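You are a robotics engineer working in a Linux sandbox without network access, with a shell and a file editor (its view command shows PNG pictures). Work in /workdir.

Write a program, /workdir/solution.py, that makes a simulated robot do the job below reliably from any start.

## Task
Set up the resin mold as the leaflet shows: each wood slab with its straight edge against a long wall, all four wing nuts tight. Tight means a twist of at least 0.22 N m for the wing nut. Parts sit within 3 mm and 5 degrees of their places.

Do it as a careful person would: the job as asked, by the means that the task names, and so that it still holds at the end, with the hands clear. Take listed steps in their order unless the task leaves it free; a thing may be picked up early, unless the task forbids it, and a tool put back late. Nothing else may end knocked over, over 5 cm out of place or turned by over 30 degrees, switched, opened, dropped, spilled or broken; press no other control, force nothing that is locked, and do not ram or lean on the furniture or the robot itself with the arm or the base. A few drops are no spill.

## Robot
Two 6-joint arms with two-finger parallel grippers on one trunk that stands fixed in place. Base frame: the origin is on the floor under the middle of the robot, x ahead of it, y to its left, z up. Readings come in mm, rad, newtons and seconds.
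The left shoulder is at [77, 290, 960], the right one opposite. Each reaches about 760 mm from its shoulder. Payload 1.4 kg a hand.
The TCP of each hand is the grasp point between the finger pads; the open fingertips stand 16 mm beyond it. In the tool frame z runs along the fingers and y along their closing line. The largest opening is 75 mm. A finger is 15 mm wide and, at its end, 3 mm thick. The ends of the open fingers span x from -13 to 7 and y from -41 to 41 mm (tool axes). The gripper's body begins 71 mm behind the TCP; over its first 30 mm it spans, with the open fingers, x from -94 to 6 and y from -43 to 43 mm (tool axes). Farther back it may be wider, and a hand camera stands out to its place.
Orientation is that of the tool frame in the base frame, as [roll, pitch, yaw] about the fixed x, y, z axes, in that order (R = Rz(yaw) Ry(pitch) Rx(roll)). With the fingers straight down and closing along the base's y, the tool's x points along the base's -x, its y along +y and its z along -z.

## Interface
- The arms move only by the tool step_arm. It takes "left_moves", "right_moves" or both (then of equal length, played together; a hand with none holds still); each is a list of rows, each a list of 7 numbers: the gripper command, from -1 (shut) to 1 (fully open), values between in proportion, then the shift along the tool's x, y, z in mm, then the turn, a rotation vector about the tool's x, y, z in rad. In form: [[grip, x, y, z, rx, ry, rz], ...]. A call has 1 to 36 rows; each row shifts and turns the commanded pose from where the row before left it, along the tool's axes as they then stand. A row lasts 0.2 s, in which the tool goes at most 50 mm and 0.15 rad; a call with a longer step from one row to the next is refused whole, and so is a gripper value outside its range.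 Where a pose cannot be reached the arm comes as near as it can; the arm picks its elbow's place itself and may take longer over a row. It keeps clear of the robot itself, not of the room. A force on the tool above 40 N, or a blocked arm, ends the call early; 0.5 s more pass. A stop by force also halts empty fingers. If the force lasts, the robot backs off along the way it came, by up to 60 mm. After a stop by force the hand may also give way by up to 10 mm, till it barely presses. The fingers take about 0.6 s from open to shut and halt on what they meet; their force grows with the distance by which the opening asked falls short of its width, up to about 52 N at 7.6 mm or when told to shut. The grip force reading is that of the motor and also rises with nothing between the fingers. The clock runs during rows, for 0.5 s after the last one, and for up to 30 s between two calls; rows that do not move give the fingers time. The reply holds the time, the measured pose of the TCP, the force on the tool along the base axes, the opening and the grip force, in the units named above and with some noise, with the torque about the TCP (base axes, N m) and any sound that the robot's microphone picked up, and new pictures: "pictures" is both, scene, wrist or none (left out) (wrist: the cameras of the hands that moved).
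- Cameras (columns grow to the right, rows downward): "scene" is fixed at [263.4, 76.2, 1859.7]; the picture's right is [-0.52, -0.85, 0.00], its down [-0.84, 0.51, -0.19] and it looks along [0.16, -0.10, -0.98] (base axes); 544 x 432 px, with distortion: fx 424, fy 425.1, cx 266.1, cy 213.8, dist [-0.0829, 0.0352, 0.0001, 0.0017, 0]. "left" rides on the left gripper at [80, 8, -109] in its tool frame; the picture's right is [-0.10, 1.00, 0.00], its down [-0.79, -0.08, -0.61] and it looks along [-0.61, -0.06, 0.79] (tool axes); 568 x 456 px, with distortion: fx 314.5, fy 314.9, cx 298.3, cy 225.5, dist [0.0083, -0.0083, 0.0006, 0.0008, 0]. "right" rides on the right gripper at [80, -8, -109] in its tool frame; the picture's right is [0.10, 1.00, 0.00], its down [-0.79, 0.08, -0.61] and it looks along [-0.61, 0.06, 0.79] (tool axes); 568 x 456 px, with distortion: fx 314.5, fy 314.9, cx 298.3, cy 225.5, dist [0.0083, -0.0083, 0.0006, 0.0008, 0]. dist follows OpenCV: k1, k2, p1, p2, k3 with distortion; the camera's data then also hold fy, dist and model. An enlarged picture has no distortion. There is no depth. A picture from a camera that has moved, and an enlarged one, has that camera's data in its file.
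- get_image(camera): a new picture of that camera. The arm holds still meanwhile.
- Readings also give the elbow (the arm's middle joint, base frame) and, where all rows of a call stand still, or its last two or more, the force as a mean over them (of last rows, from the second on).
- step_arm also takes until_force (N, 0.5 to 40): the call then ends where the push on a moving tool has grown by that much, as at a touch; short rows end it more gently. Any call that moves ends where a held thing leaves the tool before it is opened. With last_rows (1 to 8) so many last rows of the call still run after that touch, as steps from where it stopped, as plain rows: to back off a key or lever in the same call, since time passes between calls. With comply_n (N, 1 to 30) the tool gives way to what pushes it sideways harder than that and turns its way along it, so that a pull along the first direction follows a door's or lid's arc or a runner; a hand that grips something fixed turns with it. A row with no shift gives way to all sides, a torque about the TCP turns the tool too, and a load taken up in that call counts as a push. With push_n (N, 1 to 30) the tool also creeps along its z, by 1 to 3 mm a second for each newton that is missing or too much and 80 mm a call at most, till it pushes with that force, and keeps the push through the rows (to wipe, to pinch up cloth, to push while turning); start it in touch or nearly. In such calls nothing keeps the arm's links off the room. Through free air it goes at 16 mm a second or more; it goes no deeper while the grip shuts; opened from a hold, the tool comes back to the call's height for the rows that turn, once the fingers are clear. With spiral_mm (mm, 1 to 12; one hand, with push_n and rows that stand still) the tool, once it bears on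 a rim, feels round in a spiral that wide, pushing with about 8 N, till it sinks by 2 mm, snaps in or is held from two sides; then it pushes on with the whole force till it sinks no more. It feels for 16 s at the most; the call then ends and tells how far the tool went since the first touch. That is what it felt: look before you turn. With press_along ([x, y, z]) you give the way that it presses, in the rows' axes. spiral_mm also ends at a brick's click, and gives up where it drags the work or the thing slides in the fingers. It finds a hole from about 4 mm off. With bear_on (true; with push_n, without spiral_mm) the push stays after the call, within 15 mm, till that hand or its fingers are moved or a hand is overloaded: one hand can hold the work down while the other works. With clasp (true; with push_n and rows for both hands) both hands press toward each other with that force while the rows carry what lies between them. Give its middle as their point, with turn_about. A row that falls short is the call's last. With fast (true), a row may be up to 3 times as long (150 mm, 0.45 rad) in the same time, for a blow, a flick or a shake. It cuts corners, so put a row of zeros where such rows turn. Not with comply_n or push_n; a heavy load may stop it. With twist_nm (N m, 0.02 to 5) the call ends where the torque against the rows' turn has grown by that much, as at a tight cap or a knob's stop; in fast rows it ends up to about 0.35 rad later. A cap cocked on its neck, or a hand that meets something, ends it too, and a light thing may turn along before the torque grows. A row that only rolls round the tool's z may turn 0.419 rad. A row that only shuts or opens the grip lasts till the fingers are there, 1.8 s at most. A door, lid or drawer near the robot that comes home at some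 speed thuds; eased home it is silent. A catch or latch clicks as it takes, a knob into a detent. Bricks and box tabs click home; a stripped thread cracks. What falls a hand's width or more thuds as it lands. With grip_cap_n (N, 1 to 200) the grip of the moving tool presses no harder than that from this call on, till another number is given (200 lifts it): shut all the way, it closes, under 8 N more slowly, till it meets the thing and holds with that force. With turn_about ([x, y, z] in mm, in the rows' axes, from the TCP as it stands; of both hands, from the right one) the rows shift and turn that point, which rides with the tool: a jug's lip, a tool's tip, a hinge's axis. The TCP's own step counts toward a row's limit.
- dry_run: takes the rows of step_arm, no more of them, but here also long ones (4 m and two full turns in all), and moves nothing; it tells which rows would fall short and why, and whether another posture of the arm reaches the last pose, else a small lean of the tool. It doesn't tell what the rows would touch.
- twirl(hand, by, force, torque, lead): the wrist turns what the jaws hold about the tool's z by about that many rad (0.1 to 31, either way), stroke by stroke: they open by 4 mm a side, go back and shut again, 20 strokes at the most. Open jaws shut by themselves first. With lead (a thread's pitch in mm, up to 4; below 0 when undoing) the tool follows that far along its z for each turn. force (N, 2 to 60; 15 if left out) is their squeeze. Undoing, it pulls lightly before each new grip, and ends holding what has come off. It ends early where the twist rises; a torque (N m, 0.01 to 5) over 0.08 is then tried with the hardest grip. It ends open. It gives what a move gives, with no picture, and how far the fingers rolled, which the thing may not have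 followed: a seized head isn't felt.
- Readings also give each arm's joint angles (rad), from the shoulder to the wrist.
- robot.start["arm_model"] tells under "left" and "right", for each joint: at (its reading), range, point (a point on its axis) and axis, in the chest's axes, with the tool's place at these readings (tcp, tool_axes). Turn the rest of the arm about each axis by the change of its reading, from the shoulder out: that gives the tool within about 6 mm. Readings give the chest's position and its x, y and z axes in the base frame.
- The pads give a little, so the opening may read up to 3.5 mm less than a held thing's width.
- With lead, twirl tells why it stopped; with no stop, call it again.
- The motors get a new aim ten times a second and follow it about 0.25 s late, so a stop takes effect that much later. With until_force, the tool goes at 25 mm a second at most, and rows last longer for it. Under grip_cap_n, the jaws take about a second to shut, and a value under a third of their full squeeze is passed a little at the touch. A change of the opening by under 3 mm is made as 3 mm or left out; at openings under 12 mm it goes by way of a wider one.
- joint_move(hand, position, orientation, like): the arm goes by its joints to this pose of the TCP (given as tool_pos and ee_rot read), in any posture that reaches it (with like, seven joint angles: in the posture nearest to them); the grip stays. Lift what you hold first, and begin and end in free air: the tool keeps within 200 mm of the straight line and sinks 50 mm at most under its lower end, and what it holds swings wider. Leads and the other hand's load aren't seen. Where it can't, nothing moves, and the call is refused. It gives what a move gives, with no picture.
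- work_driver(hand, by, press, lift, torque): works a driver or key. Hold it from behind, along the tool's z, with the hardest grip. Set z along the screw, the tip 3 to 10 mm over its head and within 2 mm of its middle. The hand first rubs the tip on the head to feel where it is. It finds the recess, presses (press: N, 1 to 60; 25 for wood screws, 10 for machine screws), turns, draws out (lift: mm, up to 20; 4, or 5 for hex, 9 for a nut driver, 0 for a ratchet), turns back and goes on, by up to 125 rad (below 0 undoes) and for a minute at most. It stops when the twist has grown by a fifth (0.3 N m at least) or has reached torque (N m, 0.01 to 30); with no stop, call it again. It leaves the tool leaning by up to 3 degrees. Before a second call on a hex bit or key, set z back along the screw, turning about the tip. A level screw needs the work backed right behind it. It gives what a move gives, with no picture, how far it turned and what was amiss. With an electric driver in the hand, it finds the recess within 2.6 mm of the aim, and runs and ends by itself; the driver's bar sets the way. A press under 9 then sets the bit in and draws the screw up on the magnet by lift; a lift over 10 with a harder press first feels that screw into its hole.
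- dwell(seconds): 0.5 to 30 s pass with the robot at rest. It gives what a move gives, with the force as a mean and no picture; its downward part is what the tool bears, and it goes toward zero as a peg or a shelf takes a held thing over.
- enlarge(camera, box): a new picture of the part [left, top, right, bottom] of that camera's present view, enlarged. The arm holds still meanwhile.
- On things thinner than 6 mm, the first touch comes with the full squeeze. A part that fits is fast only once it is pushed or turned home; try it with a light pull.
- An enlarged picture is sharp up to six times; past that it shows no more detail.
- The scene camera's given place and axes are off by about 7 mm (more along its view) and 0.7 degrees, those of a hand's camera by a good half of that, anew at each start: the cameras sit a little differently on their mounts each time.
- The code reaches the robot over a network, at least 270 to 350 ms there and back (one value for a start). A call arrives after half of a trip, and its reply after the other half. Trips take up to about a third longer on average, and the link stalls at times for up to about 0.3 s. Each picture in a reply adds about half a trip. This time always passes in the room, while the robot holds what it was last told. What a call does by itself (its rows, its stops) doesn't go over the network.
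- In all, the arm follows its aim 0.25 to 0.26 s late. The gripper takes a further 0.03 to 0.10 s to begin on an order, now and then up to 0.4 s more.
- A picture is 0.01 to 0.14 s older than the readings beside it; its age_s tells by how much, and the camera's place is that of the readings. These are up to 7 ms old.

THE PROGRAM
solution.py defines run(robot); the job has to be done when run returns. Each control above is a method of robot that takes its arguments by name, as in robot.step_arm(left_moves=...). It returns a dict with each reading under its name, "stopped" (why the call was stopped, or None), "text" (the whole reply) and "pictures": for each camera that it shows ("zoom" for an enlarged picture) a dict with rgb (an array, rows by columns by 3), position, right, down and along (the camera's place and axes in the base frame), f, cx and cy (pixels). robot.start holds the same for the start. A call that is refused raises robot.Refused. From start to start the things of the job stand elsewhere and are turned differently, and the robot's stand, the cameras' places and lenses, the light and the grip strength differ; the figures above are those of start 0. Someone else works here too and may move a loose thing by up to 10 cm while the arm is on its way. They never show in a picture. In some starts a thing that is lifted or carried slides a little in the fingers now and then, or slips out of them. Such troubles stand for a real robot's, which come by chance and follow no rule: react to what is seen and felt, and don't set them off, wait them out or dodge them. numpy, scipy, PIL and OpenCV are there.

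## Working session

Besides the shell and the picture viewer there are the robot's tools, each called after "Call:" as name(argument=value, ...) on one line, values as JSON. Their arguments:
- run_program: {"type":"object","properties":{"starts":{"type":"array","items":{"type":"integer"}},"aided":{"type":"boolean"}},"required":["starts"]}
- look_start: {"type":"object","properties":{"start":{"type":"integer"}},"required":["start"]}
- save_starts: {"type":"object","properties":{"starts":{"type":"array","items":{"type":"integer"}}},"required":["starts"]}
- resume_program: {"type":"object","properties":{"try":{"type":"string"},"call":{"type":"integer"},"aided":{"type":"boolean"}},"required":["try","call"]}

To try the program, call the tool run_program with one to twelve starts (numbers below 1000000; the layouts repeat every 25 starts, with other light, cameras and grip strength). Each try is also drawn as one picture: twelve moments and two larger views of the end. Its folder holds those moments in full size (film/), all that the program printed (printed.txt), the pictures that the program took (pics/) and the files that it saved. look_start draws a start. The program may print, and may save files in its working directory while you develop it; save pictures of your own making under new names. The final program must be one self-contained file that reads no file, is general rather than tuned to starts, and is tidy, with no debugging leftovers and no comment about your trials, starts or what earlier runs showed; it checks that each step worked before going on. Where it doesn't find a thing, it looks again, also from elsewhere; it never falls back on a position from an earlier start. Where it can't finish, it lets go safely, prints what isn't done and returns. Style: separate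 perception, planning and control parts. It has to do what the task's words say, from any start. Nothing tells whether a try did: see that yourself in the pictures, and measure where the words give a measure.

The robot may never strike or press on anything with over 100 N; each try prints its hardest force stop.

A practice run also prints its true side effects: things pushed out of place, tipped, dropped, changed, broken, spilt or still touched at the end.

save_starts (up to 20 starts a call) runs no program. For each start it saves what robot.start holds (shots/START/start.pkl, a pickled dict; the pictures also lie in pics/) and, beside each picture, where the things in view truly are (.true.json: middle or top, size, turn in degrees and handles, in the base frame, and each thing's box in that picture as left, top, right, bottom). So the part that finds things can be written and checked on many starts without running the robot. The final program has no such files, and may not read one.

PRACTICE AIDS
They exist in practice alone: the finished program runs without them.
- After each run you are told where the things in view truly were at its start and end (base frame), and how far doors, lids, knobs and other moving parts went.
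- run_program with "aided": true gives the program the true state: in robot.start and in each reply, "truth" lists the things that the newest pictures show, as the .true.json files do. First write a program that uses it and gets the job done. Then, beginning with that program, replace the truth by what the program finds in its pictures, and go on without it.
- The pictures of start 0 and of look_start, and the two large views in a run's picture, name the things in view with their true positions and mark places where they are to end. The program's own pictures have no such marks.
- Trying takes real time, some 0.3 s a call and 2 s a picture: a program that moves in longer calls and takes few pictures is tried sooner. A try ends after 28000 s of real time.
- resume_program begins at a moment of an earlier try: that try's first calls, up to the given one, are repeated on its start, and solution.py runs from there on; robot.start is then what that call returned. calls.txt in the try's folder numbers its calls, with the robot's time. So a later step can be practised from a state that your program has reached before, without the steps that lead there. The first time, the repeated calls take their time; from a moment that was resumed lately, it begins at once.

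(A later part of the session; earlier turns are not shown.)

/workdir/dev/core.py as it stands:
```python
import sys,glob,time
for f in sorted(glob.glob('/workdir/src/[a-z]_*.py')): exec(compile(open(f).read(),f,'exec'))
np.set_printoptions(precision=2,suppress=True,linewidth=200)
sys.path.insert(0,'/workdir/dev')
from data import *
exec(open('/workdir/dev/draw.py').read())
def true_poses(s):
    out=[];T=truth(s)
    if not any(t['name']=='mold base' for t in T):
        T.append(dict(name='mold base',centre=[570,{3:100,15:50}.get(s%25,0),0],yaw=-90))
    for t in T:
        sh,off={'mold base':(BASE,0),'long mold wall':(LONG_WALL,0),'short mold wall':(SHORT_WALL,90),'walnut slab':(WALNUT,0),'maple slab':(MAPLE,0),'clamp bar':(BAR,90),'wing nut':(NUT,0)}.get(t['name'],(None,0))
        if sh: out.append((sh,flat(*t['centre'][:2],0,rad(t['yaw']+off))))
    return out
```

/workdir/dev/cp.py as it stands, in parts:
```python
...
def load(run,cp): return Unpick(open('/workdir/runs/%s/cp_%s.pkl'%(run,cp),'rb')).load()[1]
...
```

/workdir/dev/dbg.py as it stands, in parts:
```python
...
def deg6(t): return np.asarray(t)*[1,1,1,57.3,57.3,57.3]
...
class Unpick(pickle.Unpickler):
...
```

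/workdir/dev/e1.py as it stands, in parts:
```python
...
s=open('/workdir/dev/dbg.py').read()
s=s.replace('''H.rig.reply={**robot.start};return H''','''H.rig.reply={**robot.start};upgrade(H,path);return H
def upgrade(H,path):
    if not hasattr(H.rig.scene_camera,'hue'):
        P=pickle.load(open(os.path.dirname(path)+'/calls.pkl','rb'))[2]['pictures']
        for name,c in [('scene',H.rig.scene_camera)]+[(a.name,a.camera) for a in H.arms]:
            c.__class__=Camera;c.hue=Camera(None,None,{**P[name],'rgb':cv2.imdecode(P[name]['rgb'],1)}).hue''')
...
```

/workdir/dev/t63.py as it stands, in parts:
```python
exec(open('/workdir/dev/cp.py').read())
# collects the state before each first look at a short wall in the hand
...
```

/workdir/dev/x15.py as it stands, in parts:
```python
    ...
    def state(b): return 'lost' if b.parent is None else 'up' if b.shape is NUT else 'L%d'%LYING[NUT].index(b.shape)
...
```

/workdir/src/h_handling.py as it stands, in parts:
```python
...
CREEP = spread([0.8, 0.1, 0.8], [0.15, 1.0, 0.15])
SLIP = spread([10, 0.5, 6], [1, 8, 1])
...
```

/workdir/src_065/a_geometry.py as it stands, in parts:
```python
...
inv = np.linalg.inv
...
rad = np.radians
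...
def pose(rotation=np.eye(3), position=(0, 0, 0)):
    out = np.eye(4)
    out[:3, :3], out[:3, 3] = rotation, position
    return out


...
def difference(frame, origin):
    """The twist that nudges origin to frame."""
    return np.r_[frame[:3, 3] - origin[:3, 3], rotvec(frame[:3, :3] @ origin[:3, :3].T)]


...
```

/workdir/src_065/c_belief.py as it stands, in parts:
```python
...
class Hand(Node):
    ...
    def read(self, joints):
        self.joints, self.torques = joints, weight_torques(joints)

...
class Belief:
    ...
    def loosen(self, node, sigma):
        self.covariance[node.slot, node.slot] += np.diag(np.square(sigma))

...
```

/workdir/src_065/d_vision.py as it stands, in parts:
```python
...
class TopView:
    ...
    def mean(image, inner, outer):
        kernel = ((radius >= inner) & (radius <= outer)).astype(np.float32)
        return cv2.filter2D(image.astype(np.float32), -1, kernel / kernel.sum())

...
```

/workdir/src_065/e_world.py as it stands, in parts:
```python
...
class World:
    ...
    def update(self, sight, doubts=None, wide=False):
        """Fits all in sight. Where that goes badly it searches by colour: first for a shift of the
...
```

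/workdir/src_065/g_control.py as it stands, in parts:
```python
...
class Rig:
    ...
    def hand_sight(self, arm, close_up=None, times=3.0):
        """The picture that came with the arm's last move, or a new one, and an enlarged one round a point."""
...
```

```bash
cd /workdir && cat > dev/t64.py <<'E'
exec(open('/workdir/dev/cp.py').read())
def log_look(*a): pass
def log(*a): pass
class NoDwell(BaseException): pass
def one(f,d):
    J,name,a,k=Unpick(open(f,'rb')).load();arm=[x for x in J.arms if x.name==name][0];b=arm.load;s0=b.state.copy()
    eye=(inv(b.pose)@arm.camera.pose)[:3,3]
    b.state=s0@pose(Rotation.from_rotvec([0,rad(d[2]),0]).as_matrix(),[d[0],0,d[1]])
    J.world.belief.loosen(b,CREEP)
    J.world.update(J.rig.hand_sight(arm),{b:SLIP})
    return eye,deg6(difference(inv(s0)@b.state,np.eye(4))),b.support
if len(sys.argv)>3: exec(open(sys.argv[3]).read())
files=sorted(glob.glob('/tmp/sw/*_0.pkl'));out=[]
for f in files[int(sys.argv[2][0])::int(sys.argv[2][1])]:
    try: out.append((f,[one(f,d) for d in ((0,0,0),(3,-1,3),(-4,2,-4))]))
    except Exception as e: print(f,repr(e))
pickle.dump(out,open('/tmp/res_%s_%s.pkl'%(sys.argv[1],sys.argv[2]),'wb'))
E
cat > dev/t65.py <<'E'
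import sys,pickle,glob,numpy as np
np.set_printoptions(precision=1,suppress=True,linewidth=200)
for name in sys.argv[1:]:
    R=sum([pickle.load(open(f,'rb')) for f in glob.glob('/tmp/res_%s_*.pkl'%name.rstrip('+'))],[]);R.sort(key=lambda r:abs(r[1][0][0][1]))
    if name.endswith('+'):
        for f,r in R:
            if max(abs(x[1][4]) for x in r)>1.5: print(f[8:-6],r[0][0],*[x[1] for x in r],'%.2f'%r[0][2])
    Y=np.array([abs(r[0][0][1]) for f,r in R]);D=np.array([[x[1] for x in r] for f,r in R])
    for lo,hi in ((0,5),(5,8),(8,10),(10,12),(12,30)):
        m=(Y>=lo)&(Y<hi)
        if m.any(): print(name,lo,hi,m.sum(),'| pitch 50/90/max',*[np.percentile(abs(D[m,i,4]),[50,90,100]) for i in range(3)],'| x',*[np.percentile(abs(D[m,i,0]),[50,90]) for i in range(3)],'| roll',np.percentile(abs(D[m,0,3]),[50,90]),'sup %.2f'%np.mean([r[0][2] for (f,r),k in zip(R,m) if k]))
E
cat > dev/v.sh <<'E'
#!/bin/bash
export OMP_NUM_THREADS=1
python dev/t64.py $1 02 $2 & python dev/t64.py $1 12 $2; wait
E
chmod +x dev/v.sh; time dev/v.sh base; python dev/t65.py base+
```

```text
041_start132_041 [-78.7   0.1 127.4] [-0.4 -0.1 -1.1  0.   0.1  0.2] [ 2.7 -0.  -2.1  0.   1.3  0.2] [-3.8 -0.1  1.3  0.1 -2.8  0.2] 1.00
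041_start132_101 [-78.4   0.2 128.7] [-0.  -0.  -0.7  0.  -0.6 -0. ] [ 2.8 -0.  -1.5  0.   0.5  0. ] [-4.4 -0.   0.6  0.  -2.4 -0. ] 0.99
047_start143_038 [-83.2  -2.6 129.1] [ 0.8  0.  -0.2 -0.   0.2  0.1] [ 2.2  0.  -0.7 -0.   0.8  0.1] [-4.4 -0.   1.4  0.  -1.7  0. ] 1.00
047_start137_088 [ 80.9  -3.5 128.2] [-1.1 -0.  -0.8 -0.   0.2 -0.2] [ 2.7 -0.   0.   0.   1.8 -0.1] [-3.9  0.  -1.1 -0.  -1.4 -0.2] 1.00
047_start137_040 [ 80.4  -3.6 129.6] [-1.   0.  -0.6 -0.   0.  -0. ] [ 2.7 -0.   0.3  0.   1.6  0. ] [-3.8  0.  -1.2 -0.  -1.2 -0. ] 0.98
068_start263_099 [ 78.8  -3.9 127.8] [-1.8 -0.  -0.   0.   0.1  0.3] [ 2.7 -0.1  1.1  0.1  1.9  0.3] [-4.4 -0.  -0.4 -0.  -1.2  0.2] 1.00
068_start263_087 [-79.9   4.  129.1] [ 0.4 -0.  -1.2  0.  -0.4 -0. ] [ 2.8 -0.  -1.9  0.   0.6 -0. ] [-4.6 -0.   0.3  0.  -2.4 -0. ] 0.98
068_start263_054 [-79.5   4.  127.7] [-0.5 -0.  -0.7  0.  -0.4  0. ] [ 3.  -0.  -1.8  0.1  0.9 -0. ] [-4.5  0.   0.5  0.  -2.   0.1] 0.95
047_start139_103 [-77.4  -4.  125.8] [ 0.  -0.  -0.4  0.  -0.5  0.1] [ 2.9 -0.  -1.3  0.   0.6  0.1] [-4.4 -0.1  0.8  0.1 -2.3  0. ] 1.00
047_start139_051 [-79.   -4.1 126.6] [-0.   0.  -0.2 -0.  -0.2 -0.1] [ 3.1  0.1 -1.2 -0.   0.9 -0.1] [-4.4  0.   1.  -0.  -1.9 -0.2] 0.97
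047_start137_101 [-118.5   -4.7  118.1] [ 0.7 -0.  -0.6  0.   0.1 -0.1] [ 3.2  0.  -1.2 -0.   0.8 -0. ] [ 3.3 -0.1 -4.4 -0.1 -2.4 -0. ] 0.96
041_start131_108 [-76.   -4.8 127.4] [-0.   0.  -0.   0.  -0.   0.1] [ 3.2  0.  -1.  -0.   1.3  0.1] [-4.5 -0.1  1.3  0.1 -1.9 -0. ] 1.00
047_start137_052 [-106.7   -4.8  119.3] [ 0.6  0.  -0.3 -0.  -0.6 -0.3] [ 2.3  0.1 -0.8 -0.1 -0.2 -0.3] [-4.8 -0.   0.8  0.  -2.3 -0.4] 0.92
041_start131_038 [-76.8  -4.8 127.9] [-0.1 -0.   0.   0.   0.2  0.1] [ 3.1  0.  -1.  -0.   1.4  0.1] [-4.5 -0.1  1.4  0.  -1.5 -0. ] 0.99
041_start134_123 [-86.4   5.  132.3] [ 1.  -0.  -0.9  0.   0.6 -0.1] [ 2.5 -0.  -1.3  0.   1.2 -0.1] [-5.6  0.1  1.1 -0.1 -1.9  0. ] 1.00
064_start134_113 [-85.8   5.2 132. ] [ -8.2   0.  -26.4   0.2  -3.7  -0.1] [ -7.6   0.1 -25.6   0.4  -3.7  -0.1] [-19.1   0.  -23.9  -0.1  -5.1   0. ] 0.93
064_start134_057 [-84.6   5.2 132.3] [ 0.3  0.  -0.1 -0.  -0.2 -0.2] [ 2.5  0.  -0.8 -0.   0.6 -0.2] [-4.2  0.1  1.2 -0.1 -2.  -0.1] 1.00
041_start134_054 [-84.1   5.2 132.3] [ 1.3  0.  -0.7 -0.   0.3 -0.2] [ 2.7  0.  -1.2 -0.   0.9 -0.2] [-4.4  0.1  1.  -0.1 -1.9 -0.1] 1.00
068_start270_263 [-85.9  -5.3 133.9] [ 0.5 -0.  -0.2  0.  -0.1 -0.1] [ 4.4  0.  -1.3 -0.   1.4  0. ] [-4.2 -0.1  1.9  0.1 -3.  -0.2] 1.00
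068_start270_056 [-84.   -5.4 135.3] [-0.  -0.1 -0.1  0.  -0.3 -0.1] [ 1.9 -0.  -0.7  0.   0.5 -0. ] [-4.4 -0.1  1.3  0.1 -2.  -0.1] 1.00
068_start262_100 [ 83.1  -5.4 135.5] [-1.   0.  -1.2 -0.  -0.2 -0.2] [ 2.9 -0.  -0.2  0.   1.6 -0.1] [-2.3 -0.  -1.3 -0.  -1.1 -0.2] 1.00
041_start135_055 [-82.1  -5.5 134.6] [ 0.9  0.  -0.5 -0.   0.2 -0.3] [ 2.2  0.1 -0.9  0.1  0.8 -0.2] [-4.  -0.   1.7  0.1 -2.5 -0.4] 1.00
047_start139_088 [ 81.   -5.5 130.6] [-17.2  -0.2  -1.   -0.6   0.7  -0.1] [ 3.  -0.  -0.4  0.   2.2 -0.1] [-4.  -0.  -0.4 -0.  -0.5 -0.1] 1.00
068_start271_043 [-88.2  -5.6 123.5] [ 1.2  0.  -1.1 -0.   0.7  0.2] [ 2.8  0.  -1.6 -0.   1.2  0.2] [-4.  -0.1  1.8  0.1 -2.7 -0. ] 0.92
041_start135_122 [-80.6  -5.7 134. ] [ 0.3 -0.  -0.2  0.  -0.  -0.3] [ 2.9  0.  -1.  -0.   1.  -0.2] [-4.  -0.1  1.8  0.  -2.4 -0.4] 1.00
041_start135_109 [-78.8   5.8 132.5] [-0.1 -0.  -0.7  0.  -0.1  0.1] [ 1.7 -0.  -1.4  0.   0.5  0. ] [-4.4  0.   0.7 -0.  -1.9  0.2] 0.99
047_start142_109 [-77.7  -5.8 126.3] [-0.1 -0.1 -0.4  0.1 -0.3  0.1] [ 3.  -0.  -1.3  0.   0.8  0.1] [-4.5 -0.1  0.9  0.1 -2.1 -0. ] 0.99
041_start135_042 [-79.5   5.9 132.6] [-0.3  0.  -0.8 -0.  -0.  -0.2] [ 2.9 -0.  -1.8  0.   1.3 -0.2] [-4.6  0.1  0.6 -0.  -1.8 -0.1] 0.99
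047_start136_123 [-78.1  -5.9 132.8] [ 0.  -0.  -0.5  0.  -0.4  0. ] [ 2.   0.  -1.7 -0.   1.1  0.1] [-4.  -0.1  1.3  0.1 -3.1 -0.1] 1.00
041_start128_053 [-76.5  -6.  128.9] [-0.  -0.1  0.1  0.  -0.   0.1] [ 3.1 -0.  -0.9 -0.   1.1  0.2] [-4.4 -0.1  1.4  0.1 -1.9 -0. ] 1.00
041_start124_107 [ 77.8  -6.  126.6] [-0.3 -0.1  0.3  0.1  1.  -0.3] [ 2.5 -0.2  0.9  0.2  2.2 -0.3] [-3.6 -0.1 -0.3  0.1 -0.5 -0.4] 1.00
041_start128_155 [-96.   -6.  113.6] [ 1.1 -0.1 -0.6  0.1 -0.1 -0.1] [ 3.3 -0.  -1.2  0.   0.4 -0. ] [-4.3 -0.2  0.6  0.1 -1.7 -0.2] 1.00
064_start128_140 [-76.9  -6.  127.6] [-0.  -0.1  0.1  0.1 -0.1  0.1] [ 3.1 -0.  -0.9  0.   1.1  0.2] [-4.3 -0.1  1.3  0.1 -1.9  0. ] 1.00
064_start128_188 [-95.7  -6.  113.5] [ 0.8 -0.1 -0.6  0.  -0.2  0. ] [ 3.3 -0.  -1.2 -0.   0.4  0.1] [-4.4 -0.1  0.6  0.1 -1.8 -0.1] 1.00
047_start136_036 [-78.2  -6.1 131.6] [ 0.  -0.  -0.5  0.2 -0.3 -0. ] [ 3.   0.1 -1.6  0.2  1.   0.1] [-4.  -0.1  1.4  0.2 -2.6 -0.1] 1.00
041_start124_053 [ 78.4  -6.2 126. ] [ 0.2 -0.2  0.  -0.1 -0.3  0.1] [ 2.6 -0.3 -2.6  0.2  4.2  0.3] [-3.1 -0.1 -0.4  0.  -1.9 -0.1] 0.96
041_start125_050 [ 83.3  -6.4 127.3] [ 0.6  0.  -0.  -0.1 -0.2  0.2] [ 2.9  0.  -2.3  0.5  3.8  0.4] [-2.4  0.2 -0.2  0.3 -1.8  0. ] 1.00
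041_start125_098 [ 82.9  -6.4 127.1] [-0.4  0.1 -0.6  0.2  0.5 -0.1] [ 2.8 -0.  -0.1 -0.1  2.1 -0. ] [-3.6  0.2 -0.9  0.5 -1.2 -0.2] 0.99
041_start133_118 [-84.2  -6.4 129.6] [-0.3  0.  -0.3  0.1 -0.2  0.1] [ 3.   0.  -1.1  0.2  1.2  0. ] [-4.5 -0.   1.   0.1 -1.8  0. ] 0.94
041_start133_105 [-138.4   -6.5   78.8] [-0.3  0.  -0.6  0.   0.   0.4] [-0.4 -0.1 -3.6 -0.2 -0.   0.4] [-4.1 -0.1  1.6  0.1 -2.5  0.2] 0.84
041_start124_122 [-75.1  -6.5 129.4] [-0.   0.  -0.1  0.  -0.2 -0. ] [ 3.1  0.1 -1.1  0.   1.1  0.1] [-4.  -0.1  1.8  0.1 -2.6 -0.1] 1.00
041_start124_039 [-74.6  -6.6 128.7] [ 0.   0.   0.1 -0.1  0.  -0.2] [ 3.   0.1 -1.  -0.   1.4 -0.1] [-4.  -0.1  2.   0.  -2.3 -0.3] 1.00
047_start140_101 [-87.2   6.6 132.8] [-0.1 -0.  -0.5 -0.1 -0.2  0. ] [ 2.6 -0.1 -1.3 -0.1  0.8 -0. ] [-4.4  0.   0.8 -0.2 -1.9  0.1] 1.00
068_start260_123 [-137.3    6.7   80.8] [ 1.5 -0.  -0.6 -0.2  0.1 -0.2] [ 3.   0.  -1.   0.   0.2 -0.2] [-4.   0.1  1.7 -0.1 -3.  -0.1] 0.87
068_start260_043 [-81.    6.7 131.3] [ 0.4 -0.1 -0.8 -0.2 -0.4 -0.1] [ 1.8 -0.2 -1.3 -0.3  0.3 -0.1] [-4.4 -0.   0.7 -0.2 -2.3  0.1] 0.95
041_start133_055 [-91.8  -6.7 128.7] [ 0.1 -0.1  0.7 -0.2 -0.3 -0. ] [ 3.7  0.1 -0.8 -0.1  1.9  0.1] [-4.  -0.1  2.4 -0.1 -2.2 -0.1] 1.00
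068_start260_107 [ 82.6  -6.7 131. ] [-0.9  0.  -0.7  0.1 -0.6 -0.1] [ 2.9 -0.1 -0.  -0.2  1.2 -0. ] [-2.1  0.1 -0.4  0.4 -1.6 -0.1] 1.00
068_start265_128 [-82.3  -6.8 134.3] [ 0.2 -0.  -0.5  0.1 -0.1  0.1] [ 3.1  0.1 -1.3  0.1  1.2  0.2] [-4.5 -0.1  1.   0.1 -2.   0. ] 1.00
068_start260_054 [ 81.5  -6.8 130.3] [-1.5 -0.  -0.1  0.  -0.1  0.1] [ 2.6 -0.1  0.1 -0.3  2.5  0.3] [-4.6  0.1 -0.2  0.4 -1.9 -0. ] 0.99
068_start265_042 [-83.2  -6.9 133.6] [ 0.4 -0.  -0.9  0.   0.7  0. ] [ 2.7  0.1 -1.7  0.1  1.6  0.1] [-4.7 -0.1  0.7  0.1 -1.3 -0.1] 1.00
068_start261_054 [ 81.8  -7.  136.1] [ 1.6  0.   0.   0.1 -0.9  0.1] [ 3.1 -0.1 -2.5  0.5  3.   0.3] [-4.1  0.1  1.   0.3 -1.7 -0. ] 1.00
068_start261_106 [ 83.5  -7.1 136.7] [-0.2 -0.  -0.2  0.1  0.1 -0.1] [ 2.6 -0.1  0.2 -0.2  1.7 -0.1] [-3.1  0.1 -0.4  0.5 -1.7 -0.3] 1.00
068_start271_079 [-78.5   7.1 131.6] [-0.3  0.1 -0.1  0.1 -0.1  0.2] [ 2.1 -0.  -0.8  0.   0.9  0.1] [-4.   0.1  2.  -0.1 -2.5  0.4] 1.00
068_start264_053 [-77.9  -7.3 130.5] [-0.1  0.1 -0.1  0.1 -0.1 -0.3] [ 3.   0.2 -1.1  0.1  1.1 -0.2] [-3.8  0.   0.3  0.6 -5.1 -0.4] 1.00
068_start264_108 [-78.3  -7.4 129. ] [ 0.1 -0.1  0.5 -0.1  0.4  0.2] [ 2.3 -0.  -0.2 -0.1  1.2  0.3] [-4.  -0.2  2.1 -0.1 -2.5 -0. ] 0.99
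064_start179_122 [-74.9  -7.4 128.3] [-0.1 -0.   0.2  0.2  0.3 -0. ] [ 3.1  0.1 -0.7  0.2  1.7  0.1] [-4.5 -0.2  1.4  0.1 -1.6 -0.2] 1.00
047_start145_038 [-84.4   7.5 134.7] [-0.  -0.2 -1.9 -0.3  0.1  0.1] [ 2.8 -0.2 -2.7 -0.4  1.3  0.1] [-4.  -0.   0.8 -0.4 -3.2  0.4] 1.00
064_start179_043 [-74.3  -7.5 127.8] [-0.  -0.  -0.1  0.   0.2 -0.2] [ 3.1  0.2 -1.3  0.3  1.2 -0.1] [-4.5 -0.   1.   0.3 -2.  -0.5] 1.00
063_start179_235 [-120.    -7.6   82.7] [ 1.2  0.2 -0.3  0.6  0.  -0.1] [ 2.5  0.3 -1.2  0.1 -0.3 -0.1] [-3.9  0.1  1.2  0.3 -2.7 -0.3] 0.99
047_start145_099 [-83.6   7.6 136. ] [-0.  -0.1 -1.3 -0.2  0.5  0.1] [ 2.7 -0.1 -2.2 -0.2  1.7 -0. ] [-4.   0.1  1.3 -0.3 -2.8  0.3] 1.00
063_start179_049 [-74.8  -7.6 128.1] [-0.1  0.1 -0.5  0.3  0.1 -0.4] [ 3.   0.  -1.  -0.   1.8 -0.2] [-4.4  0.1  0.9  0.3 -1.6 -0.5] 1.00
047_start143_099 [ 81.3  -7.7 138.7] [ 0.   0.  -0.3  0.1  0.1 -0.1] [ 3.   0.  -0.8 -0.   1.8  0.1] [-2.9  0.1  0.2  0.5 -0.8 -0.1] 1.00
041_start125_113 [-76.2  -7.7 127.2] [ 0.2 -0.1  0.3  0.   0.3  0.1] [ 3.1  0.1 -0.7  0.3  1.3  0.1] [-4.3 -0.1  1.3  0.1 -1.9 -0.1] 1.00
041_start125_037 [-77.   -7.7 127.2] [ 0.3  0.   0.8 -0.2  0.3  0.1] [ 3.4  0.1 -0.1 -0.2  1.5  0.2] [-4.9  0.1  0.8 -0.1 -3.6  0.2] 1.00
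047_start138_087 [ 79.2  -7.8 127.8] [-0.5  0.1  0.6 -0.  -0.4 -0. ] [ 2.4 -0.2 -0.8  0.3  3.1  0.2] [-2.7  0.1  1.   0.3 -2.1 -0.2] 0.97
047_start138_100 [-78.5   7.8 129.3] [-0.4 -0.  -0.2 -0.3  0.  -0.2] [ 1.5 -0.1 -0.6 -0.4  1.1 -0.2] [-4.7  0.1  1.1 -0.2 -1.8 -0. ] 1.00
047_start138_041 [ 79.5  -7.9 128. ] [-0.1  0.  -0.1  0.3 -0.3  0. ] [ 2.6  0.1 -0.3 -0.   1.7  0.1] [-2.4  0.1 -0.2  0.4 -1.6 -0.1] 0.99
068_start264_095 [ 78.5  -7.9 123.7] [-0.6  0.1 -0.6  0.2 -0.   0.1] [ 2.7  0.  -0.4 -0.1  1.8  0.2] [-3.3  0.1 -0.4  0.3 -1.9 -0.1] 0.97
047_start147_101 [ 79.4  -7.9 125.1] [-0.2  0.  -0.3  0.2  0.2  0. ] [ 2.6  0.1 -0.5  0.1  2.1  0.2] [-2.9  0.2 -0.5  0.5 -1.2 -0.1] 1.00
047_start147_037 [ 79.4  -7.9 124.4] [-0.7  0.3 -1.4  1.1  2.6  0.5] [ 2.5  0.3 -1.6  0.9  4.9  0.6] [-3.   0.4  1.   0.7 -1.2  0.2] 1.00
047_start143_050 [ 82.   -8.  139.8] [-0.1  0.2 -0.1  0.1  0.3  0.1] [ 2.9  0.1 -2.4  0.5  3.8  0.3] [-2.7  0.2  1.3  0.5 -1.3  0.1] 1.00
068_start264_041 [ 81.7  -8.  122.4] [-0.6  0.1 -0.5  0.2 -0.1  0.3] [ 2.9  0.  -1.9  0.8  3.5  0.4] [-3.5  0.1 -4.   1.1  0.1  0.3] 0.91
068_start268_170 [ 77.9  -8.3 125. ] [ 0.1  0.1 -0.6  0.3  0.1  0.1] [ 2.7  0.  -0.6  0.   1.7  0.2] [-3.1  0.2 -0.2  0.9 -2.1 -0.1] 1.00
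068_start266_039 [ 75.6  -8.7 126.6] [ 0.2  0.4 -0.8  0.4  0.9  0.3] [ 2.7  0.3 -2.3  1.2  4.2  0.6] [-3.9  0.2  0.4  0.4 -0.8  0.2] 1.00
041_start127_038 [ 79.4  -8.7 128.3] [-0.1  0.1 -0.2  0.2  0.7 -0.2] [ 2.6  0.  -0.2 -0.1  2.5  0. ] [-3.9  0.1  0.3  0.8 -2.2 -0.2] 1.00
068_start266_106 [ 75.9  -8.7 126.8] [-0.1  0.3 -0.6  0.5  0.5  0.1] [ 2.5  0.2 -0.6  0.2  2.2  0.3] [-3.4  0.4 -0.4  1.  -1.6 -0.1] 0.99
064_start117_108 [ 77.3  -8.7 129.5] [-0.   0.1 -0.4  0.3  0.3 -0. ] [ 2.5  0.  -0.3  0.   2.   0.1] [-3.2  0.2 -0.1  0.8 -1.8 -0.2] 1.00
041_start130_043 [-79.3   8.7 129.6] [-0.1 -0.1 -0.2 -0.2 -0.3 -0.3] [ 3.2 -0.2 -1.1 -0.2  1.1 -0.4] [-4.3  0.   1.2 -0.2 -1.8 -0.2] 0.95
047_start140_114 [-79.5  -8.8 128.7] [ 0.3  0.2 -0.6  0.4 -0.2 -0.3] [ 2.7  0.3 -1.4  0.4  1.1 -0.1] [-3.9 -0.  -0.   1.  -4.9 -0.6] 0.90
047_start146_042 [-85.   -8.8 124.7] [ 0.5  0.2 -0.6  0.4 -0.5 -0.1] [ 2.9  0.4 -1.7  0.4  1.   0.1] [-4.   0.   1.3  0.5 -3.  -0.4] 1.00
041_start127_087 [ 78.6  -8.8 130. ] [-0.   0.2 -0.5  0.4  0.3 -0. ] [ 2.6  0.1 -0.4  0.1  2.   0.2] [-3.3  0.3 -0.1  0.9 -2.1 -0.2] 1.00
041_start130_054 [-45.7   8.8 146.3] [ 0.1 -0.1 -0.3 -0.3  0.1 -0.1] [ 2.8 -0.3 -1.5 -0.3  1.8 -0.3] [-4.   0.   1.6 -0.3 -2.6  0.1] 1.00
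064_start117_055 [ 77.   -8.9 128.5] [ 0.1  0.2 -0.6  0.3  0.5  0.2] [ 2.8  0.  -2.1  0.8  4.1  0.4] [-3.9  0.2  0.7  0.9 -1.  -0. ] 0.98
041_start130_091 [-79.1   8.9 129.6] [ 0.7 -0.1 -0.6 -0.3  0.1  0.1] [ 2.1 -0.2 -1.  -0.3  0.9  0. ] [-4.3  0.   1.  -0.3 -1.8  0.2] 0.99
041_start129_109 [ 80.3  -9.  131.5] [-0.7  0.1 -0.4  0.4  0.1 -0.1] [ 2.5  0.  -0.4  0.   2.   0.1] [-3.2  0.2  0.2  0.9 -1.8 -0.2] 1.00
068_start262_115 [-109.4   -9.   118.7] [ 0.8  0.2 -0.7  0.1 -0.5 -0. ] [-0.2  0.4 -3.  -0.   1.4  0.2] [-4.  -0.   1.6  0.2 -2.9 -0.3] 1.00
041_start134_178 [ 83.8   9.1 131.2] [ 0.1 -0.3 -0.3 -0.4  0.3 -0.2] [ 2.7 -0.2 -0.4 -0.   2.  -0.3] [-2.8 -0.1  0.3 -0.5 -2.   0. ] 1.00
068_start262_041 [-99.3  -9.1 119.3] [ 0.7  0.3 -0.7  0.4 -0.2 -0.1] [ 3.7  0.4 -1.2  0.5  1.   0.1] [-4.6  0.1  0.4  0.4 -2.1 -0.4] 0.98
068_start266_053 [-77.2  -9.3 132.9] [-0.   0.2 -0.2  0.2 -0.1  0.1] [ 3.   0.3 -1.2  0.2  1.3  0.2] [-4.  -0.   1.6  0.2 -2.5 -0.1] 1.00
068_start266_119 [-76.2  -9.4 132.6] [-0.   0.1 -0.4  0.3 -0.1  0.2] [ 3.   0.3 -1.5  0.3  1.4  0.3] [-4.  -0.   1.5  0.3 -2.5 -0.1] 1.00
047_start147_114 [-75.5  -9.5 125.8] [ 0.2  0.1 -0.3  0.4 -0.3  0.1] [ 3.2  0.2 -1.3  0.4  1.   0.2] [-4.1 -0.   1.1  0.4 -2.1 -0.1] 0.97
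047_start147_049 [-75.3  -9.5 125.8] [-0.1  0.1 -0.4  0.2  0.   0.1] [ 3.   0.2 -1.3  0.2  1.3  0.2] [-4.4 -0.1  0.9  0.3 -1.8 -0.1] 1.00
047_start136_048 [ 88.5  -9.6 133.7] [-1.8  0.3 -2.4  1.3  0.5  0.3] [ 0.8  0.3 -2.6  0.9  2.5  0.4] [-2.5  0.4 -0.   0.8 -2.4  0.1] 0.99
041_start132_114 [-78.5  -9.6 127.2] [ 0.2  0.2 -0.4  0.3 -0.1 -0. ] [ 2.3  0.4 -1.4  0.4  1.2  0.1] [-4.1  0.1  1.3  0.4 -2.3 -0.3] 1.00
041_start127_050 [-93.1  -9.6 128.4] [-0.   0.2 -0.6  0.4 -0.6 -0.1] [ 3.8  0.4 -1.4  0.5  1.   0. ] [-3.9 -0.   1.4  0.4 -3.1 -0.5] 0.98
041_start132_053 [-77.2  -9.6 128.5] [ 0.2  0.1  0.1  0.2 -0.4 -0.2] [ 3.   0.3 -1.2  0.2  1.2  0. ] [-4.1 -0.1  0.1  0.9 -4.2 -0.4] 0.99
041_start128_040 [-73.5   9.6 124.5] [-0.  -0.4 -1.3 -0.8 -1.5 -0. ] [ 3.1 -0.6 -2.1 -0.9 -0.  -0.2] [-3.9 -0.1  0.7 -0.9 -4.5  0.4] 0.96
041_start127_100 [-101.9   -9.7  113.1] [ 0.1  0.2 -0.7  0.4 -0.6 -0.3] [ 3.4  0.4 -1.7  0.5  1.7 -0. ] [-3.9 -0.   1.1  0.5 -3.  -0.7] 0.94
041_start128_095 [-72.3   9.7 125. ] [-0.  -0.5 -1.4 -0.9 -2.1  0.2] [ 3.1 -0.7 -2.3 -1.  -0.7  0. ] [-3.9 -0.2  0.7 -0.9 -4.9  0.6] 0.90
064_start128_128 [-73.9   9.7 125.2] [-0.2 -0.4 -1.8 -1.  -1.6  0.1] [ 2.7 -0.6 -2.8 -1.   0.1 -0.1] [-3.9 -0.2  0.5 -1.  -4.7  0.4] 0.96
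064_start128_174 [-75.4   9.7 124.9] [ 0.1 -0.  -0.3 -0.3 -0.4 -0.1] [ 3.2 -0.2 -1.2 -0.3  0.9 -0.2] [-4.2  0.1  1.1 -0.3 -2.3  0.2] 1.00
068_start268_183 [-84.5  -9.8 135.1] [ 0.2  0.2 -0.8  0.6 -0.6  0.2] [ 2.2  0.3 -1.7  0.6  0.6  0.3] [-3.9  0.   1.2  0.6 -3.2 -0. ] 0.99
041_start126_040 [-82.6   9.8 129.1] [ 0.2 -0.1 -0.4 -0.2  0.3 -0.1] [ 3.  -0.2 -1.2 -0.2  1.5 -0.3] [-4.5  0.   1.  -0.2 -1.5  0. ] 1.00
047_start144_097 [-83.3   9.9 135.1] [ 0.3 -0.6 -1.6 -1.  -1.6  0.3] [ 3.6 -0.7 -2.3 -1.   0.2  0.1] [-3.9 -0.3  0.7 -1.  -4.9  0.6] 0.99
041_start126_051 [ 81.   -9.9 130.2] [ 0.4  0.3 -0.2  0.3  0.   0.2] [ 2.7  0.2 -1.8  0.9  3.3  0.4] [-3.7  0.4  0.1  0.9 -2.4 -0. ] 0.99
047_start136_110 [ 87.3  -9.9 133.3] [ 0.   0.1 -0.4  0.3  0.2 -0.1] [ 2.7  0.1 -0.5 -0.1  2.1  0.1] [-3.5  0.1  0.7  0.9 -1.8 -0.2] 1.00
041_start126_103 [-80.2  10.  130.4] [ 0.5 -0.2 -0.5 -0.5 -0.3  0. ] [ 3.1 -0.3 -1.4 -0.5  1.  -0.1] [-4.1  0.   1.  -0.5 -2.4  0.2] 0.99
041_start126_116 [100.3 -10.  114.5] [-1.1  0.  -0.2 -0.1  0.5 -0.1] [ 4.5 -0.1 -0.4 -0.4  1.9  0.1] [-6.7  0.1  1.2  0.9 -1.6 -0.4] 1.00
068_start268_056 [-83.4 -10.1 136.1] [ 0.1  0.1 -0.   0.2 -0.5  0.1] [ 1.9  0.2 -1.3  0.2  1.2  0.2] [-4.1 -0.1  1.4  0.2 -2.4 -0.1] 1.00
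047_start145_052 [-78.9 -10.3 131.8] [ 0.1  0.2 -0.3  0.3 -0.1 -0. ] [ 3.1  0.3 -1.2  0.4  1.2  0.1] [-4.3 -0.   1.   0.3 -2.  -0.3] 1.00
068_start265_054 [-81.8  10.4 129. ] [ 0.8 -0.7 -1.8 -1.2 -2.3  0.3] [ 2.6 -0.9 -2.5 -1.3 -1.   0.1] [-3.8 -0.4  0.5 -1.1 -5.6  0.7] 0.97
047_start146_077 [-78.9  10.4 127.8] [-0.3 -0.7 -2.  -1.1 -2.   0.3] [ 1.6 -0.8 -2.6 -1.2 -0.9  0.2] [-3.8 -0.3  0.6 -1.  -5.2  0.8] 0.98
047_start146_091 [-78.1  10.4 128.4] [ 0.1 -0.6 -1.3 -1.1 -2.8  0.5] [ 2.3 -0.8 -2.5 -1.2 -1.2  0.3] [-3.8 -0.3  0.7 -1.  -5.4  0.9] 1.00
047_start141_039 [ 79.4 -10.5 132.3] [-0.   0.2 -0.6  0.4  0.1  0.1] [ 2.7  0.1 -2.1  1.   3.7  0.3] [-2.3  0.3 -0.   0.9 -1.8 -0.1] 1.00
047_start141_105 [-81.1  10.5 131.5] [-0.5 -0.5 -1.5 -1.1 -2.4 -0. ] [ 2.7 -0.7 -2.9 -1.2  0.1 -0.3] [-3.9 -0.2  0.5 -1.1 -4.9  0.3] 0.92
068_start265_112 [-81.1  10.6 127.9] [ 1.4 -0.6 -1.4 -1.1 -2.9  0.5] [ 3.  -0.7 -2.4 -1.1 -1.2  0.3] [-3.8 -0.2  0.8 -0.9 -5.7  0.9] 0.95
047_start144_111 [-83.8 -10.6 136. ] [ 0.4  0.1 -0.4  0.3 -0.   0. ] [ 2.4  0.2 -1.4  0.3  1.3  0.2] [-4.  -0.1  1.5  0.3 -2.6 -0.3] 1.00
068_start269_122 [-84.3 -10.7 134.9] [ 0.   0.1 -0.5  0.3 -0.4  0.1] [ 3.3  0.3 -1.5  0.4  1.4  0.3] [-4.1 -0.   1.5  0.3 -3.2 -0.2] 0.97
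068_start269_057 [-83.6 -10.7 136.4] [-0.1  0.2 -0.6  0.4 -0.  -0.5] [ 2.9  0.4 -1.6  0.5  1.6 -0.3] [-3.9  0.4  1.3  0.7 -5.7 -0.4] 1.00
041_start129_125 [-84.  -11.5 133.1] [-1.   0.1 -0.5  0.3 -0.4 -0.2] [ 3.   0.2 -1.5  0.4  1.3 -0. ] [-1.8  0.2  1.4  0.6 -4.8 -0.1] 0.99
041_start129_041 [-82.6 -11.5 133.4] [ 0.3  0.2 -0.6  0.4 -0.4 -0.2] [ 2.   0.3 -1.6  0.4  0.9  0. ] [-4.  -0.1  1.2  0.5 -2.6 -0.4] 1.00
068_start269_043 [ 81.1 -11.6 124.9] [ 0.1  0.1 -0.3  0.2 -0.2 -0. ] [ 3.   0.  -2.   0.6  3.   0.2] [-4.   0.1  0.7  0.7 -1.6 -0.2] 0.99
068_start261_123 [-83.6 -11.9 128.4] [ 0.9  0.  -0.3  0.2 -0.2 -0. ] [ 2.9  0.2 -1.3  0.2  1.3  0.2] [-3.9 -0.2  1.5  0.3 -2.6 -0.4] 1.00
068_start261_041 [-81.6 -11.9 128.6] [ 1.2  0.1 -0.8  0.6 -0.5 -0.1] [ 3.   0.3 -1.9  0.6  0.9  0.1] [-3.9 -0.   0.7  0.9 -4.1 -0.7] 1.00
068_start267_109 [ 74.8 -11.9 124.8] [-0.   0.1 -0.4  0.3  0.1  0.1] [ 3.   0.3 -0.8 -0.   4.3  0. ] [-4.   0.1  0.6  0.8 -1.3 -0.1] 1.00
068_start267_054 [ 74.  -12.1 125.5] [-0.   0.2 -1.4  0.9  1.3  0.3] [ 3.   0.1 -1.9  0.6  2.7  0.5] [-4.   0.2  0.8  0.7 -1.6  0. ] 1.00
064_start179_057 [ 86.2 -13.4 133.9] [-0.3 -0.  -0.1  0.   0.  -0.1] [ 1.5 -0.1 -1.8  0.6  2.8  0.2] [-4.2  0.   1.   0.6 -1.9 -0.4] 0.98
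068_start270_040 [-76.7  13.4 131.3] [ 0.3 -0.9 -2.1 -1.9 -4.5  0.7] [ 3.2 -1.1 -3.2 -2.  -2.8  0.5] [-3.7 -0.5 -0.2 -1.8 -7.1  1.1] 1.00
068_start270_112 [-78.8  13.5 130.2] [ 0.3 -0.9 -2.2 -2.  -4.8  0.9] [ 2.7 -1.1 -3.3 -2.1 -3.2  0.7] [-3.6 -0.6 -0.2 -1.9 -7.3  1.3] 1.00
064_start179_108 [ 83.3 -13.6 135.2] [-0.9  0.1 -0.1  0.1  0.2 -0. ] [ 2.9  0.1 -0.6 -0.2  1.7  0.2] [-4.2  0.7  0.2  1.6  0.5  0.1] 1.00
064_start117_122 [-77.6 -14.  132.9] [ 0.   0.1 -0.4  0.3 -0.2 -0.1] [ 2.3  0.2 -1.5  0.3  1.4  0.1] [-4.  -0.2  1.4  0.3 -2.7 -0.5] 0.99
064_start117_043 [-77.5 -14.  133.9] [-0.   0.1 -0.2  0.2 -0.4  0.1] [ 3.1  1.1 -2.8  1.8 -3.  -0.4] [-4.  -0.2  1.6  0.2 -2.9 -0.3] 1.00
068_start267_042 [-81.3 -14.5 135.4] [ 0.6  0.1 -1.5  1.  -1.3 -0.4] [ 1.8  0.4 -1.   0.1  1.3  0. ] [-3.9 -0.1  0.5  1.  -4.  -0.7] 1.00
068_start267_124 [-91.  -14.6 135.8] [ 0.3  0.1 -0.1  0.1 -0.2 -0.1] [ 3.6  0.2 -1.2  0.2  1.6  0.2] [-4.3 -0.2  1.7  0.1 -2.7 -0.4] 1.00
041_start131_095 [ 83.5 -14.6 132.2] [ 0.2  0.1 -0.4  0.2  0.6 -0.2] [ 2.8  0.  -0.8 -0.1  1.9  0.1] [-2.7  0.1  0.7  0.8 -1.  -0.4] 1.00
041_start131_050 [ 84.7 -14.8 130.5] [ 0.4  0.1  0.1 -0.   0.2  0. ] [ 1.9  0.  -1.7  0.5  2.5  0.4] [ 1.9  0.3 -2.8  0.8  0.1  0.1] 1.00
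base+ 0 5 18 | pitch 50/90/max [0.2 0.5 0.6] [1.1 1.6 1.9] [1.8 2.4 2.8] | x [0.4 1. ] [2.9 3.1] [4.4 4.6] | roll [0. 0.] sup 0.99
base+ 5 8 65 | pitch 50/90/max [0.2 0.7 3.7] [1.2 2.8 4.9] [1.9 2.9 5.1] | x [0.3 1.2] [2.8 3.2] [4.1 4.6] | roll [0.1 0.2] sup 0.98
base+ 8 10 36 | pitch 50/90/max [0.3 1.2 2.1] [1.4 2.9 4.2] [2.2 4.6 4.9] | x [0.1 0.7] [2.8 3.3] [3.9 4.3] | roll [0.3 0.9] sup 0.98
base+ 10 12 21 | pitch 50/90/max [0.4 2.4 2.9] [1.2 3.  4.3] [2.6 5.6 5.7] | x [0.4 1.2] [3.  3.1] [3.9 4.1] | roll [0.3 1.1] sup 0.99
base+ 12 30 11 | pitch 50/90/max [0.4 4.5 4.8] [2.5 3.  3.2] [2.7 7.1 7.3] | x [0.3 0.6] [2.8 3.2] [4.  4.2] | roll [0.2 1.9] sup 1.00
real	0m59.576s
user	1m47.444s
sys	0m3.701s
```

```bash
cd /workdir; ls; wc -l src/*.py; grep -n "ALERT" src/*.py; cat dev/final.py
```

```text
dev
old
pics
runs
shots
solution.py
src
src_033
src_037
src_040
src_047
src_048
src_054
src_058
src_065
src_before_righting
src_notch
start0
view
   179 src/a_geometry.py
   388 src/b_models.py
   141 src/c_belief.py
   405 src/d_vision.py
   333 src/e_world.py
   416 src/f_planning.py
   243 src/g_control.py
   497 src/h_handling.py
   217 src/i_job.py
  2819 total
src/f_planning.py:110:    if free is None: log('  ALERT route', min(map(shortfall, ways)), tight, arm.load and arm.load.shape.name, hand.pose[:3, 3], goal[:3, 3])
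src/h_handling.py:301:                log('  ALERT dropped', arm.load.shape.name, arm.load.pose[:3, 3])
"""Builds the final solution from src/ without the debugging statements."""
import glob, re, sys, ast, collections
parts = []
for f in sorted(glob.glob('/workdir/src/[a-z]_*.py')):
    lines = [l for l in open(f).read().split('\n')
             if not re.match(r'\s*(log\(|log_look\(|checkpoint\(|if missing: log\()', l)]
    parts.append('\n'.join(lines).strip('\n'))
src = '\n\n\n'.join(parts) + '\n'
out = sys.argv[1] if len(sys.argv) > 1 else '/workdir/solution.py'
open(out, 'w').write(src)
tree = ast.parse(src)
for i, l in enumerate(src.split('\n'), 1):
    if len(l) > 120 or l != l.rstrip(): print('long', i, len(l), l.strip()[:60])
if '\n\n\n\n' in src: print('too many blanks')
names = collections.Counter(re.findall(r'[A-Za-z_]\w*', src))
for node in ast.walk(tree):
    if isinstance(node, (ast.FunctionDef, ast.ClassDef)) and names[node.name] < 2: print('unused', node.name)
    if isinstance(node, ast.Attribute) and isinstance(node.ctx, ast.Store):
        if not any(isinstance(n, ast.Attribute) and n.attr == node.attr and isinstance(n.ctx, ast.Load) for n in ast.walk(tree)): print('unread attr', node.attr)
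    if isinstance(node, ast.FunctionDef):
        stores = {n.id for n in ast.walk(node) if isinstance(n, ast.Name) and isinstance(n.ctx, ast.Store)} | {a.arg for a in node.args.args}
        loads = {n.id for n in ast.walk(node) if isinstance(n, ast.Name) and isinstance(n.ctx, ast.Load)}
        for n in stores - loads - {'_', 'self'}: print('unused local', node.name, n)
top = {n.name for n in tree.body if isinstance(n, (ast.FunctionDef, ast.ClassDef))}
top |= {n.id for s in tree.body if isinstance(s, ast.Assign) for t in s.targets for n in ast.walk(t) if isinstance(n, ast.Name)}
loads = {n.id for n in ast.walk(tree) if isinstance(n, ast.Name) and isinstance(n.ctx, ast.Load)}
print('unused top', top - loads - {'run'})
for node in ast.walk(tree):
    if isinstance(node, ast.FunctionDef):
        stores = {n.id for n in ast.walk(node) if isinstance(n, ast.Name) and isinstance(n.ctx, ast.Store)} | {a.arg for a in node.args.args}
        if stores & top: print('shadows', node.name, stores & top)
import builtins
allstores = {n.id for n in ast.walk(tree) if isinstance(n, ast.Name) and isinstance(n.ctx, ast.Store)} | {a.arg for n in ast.walk(tree) if isinstance(n, ast.arguments) for a in n.args + n.kwonlyargs + [x for x in (n.vararg, n.kwarg) if x]} | {n.name for n in ast.walk(tree) if isinstance(n, (ast.FunctionDef, ast.ClassDef, ast.ExceptHandler))}
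print('undefined', loads - allstores - set(dir(builtins)) - {'np', 'cv2', 'functools', 'itertools', 'ndimage', 'ConvexHull', 'Rotation'})
print(len(src.split('\n')), 'lines')
```

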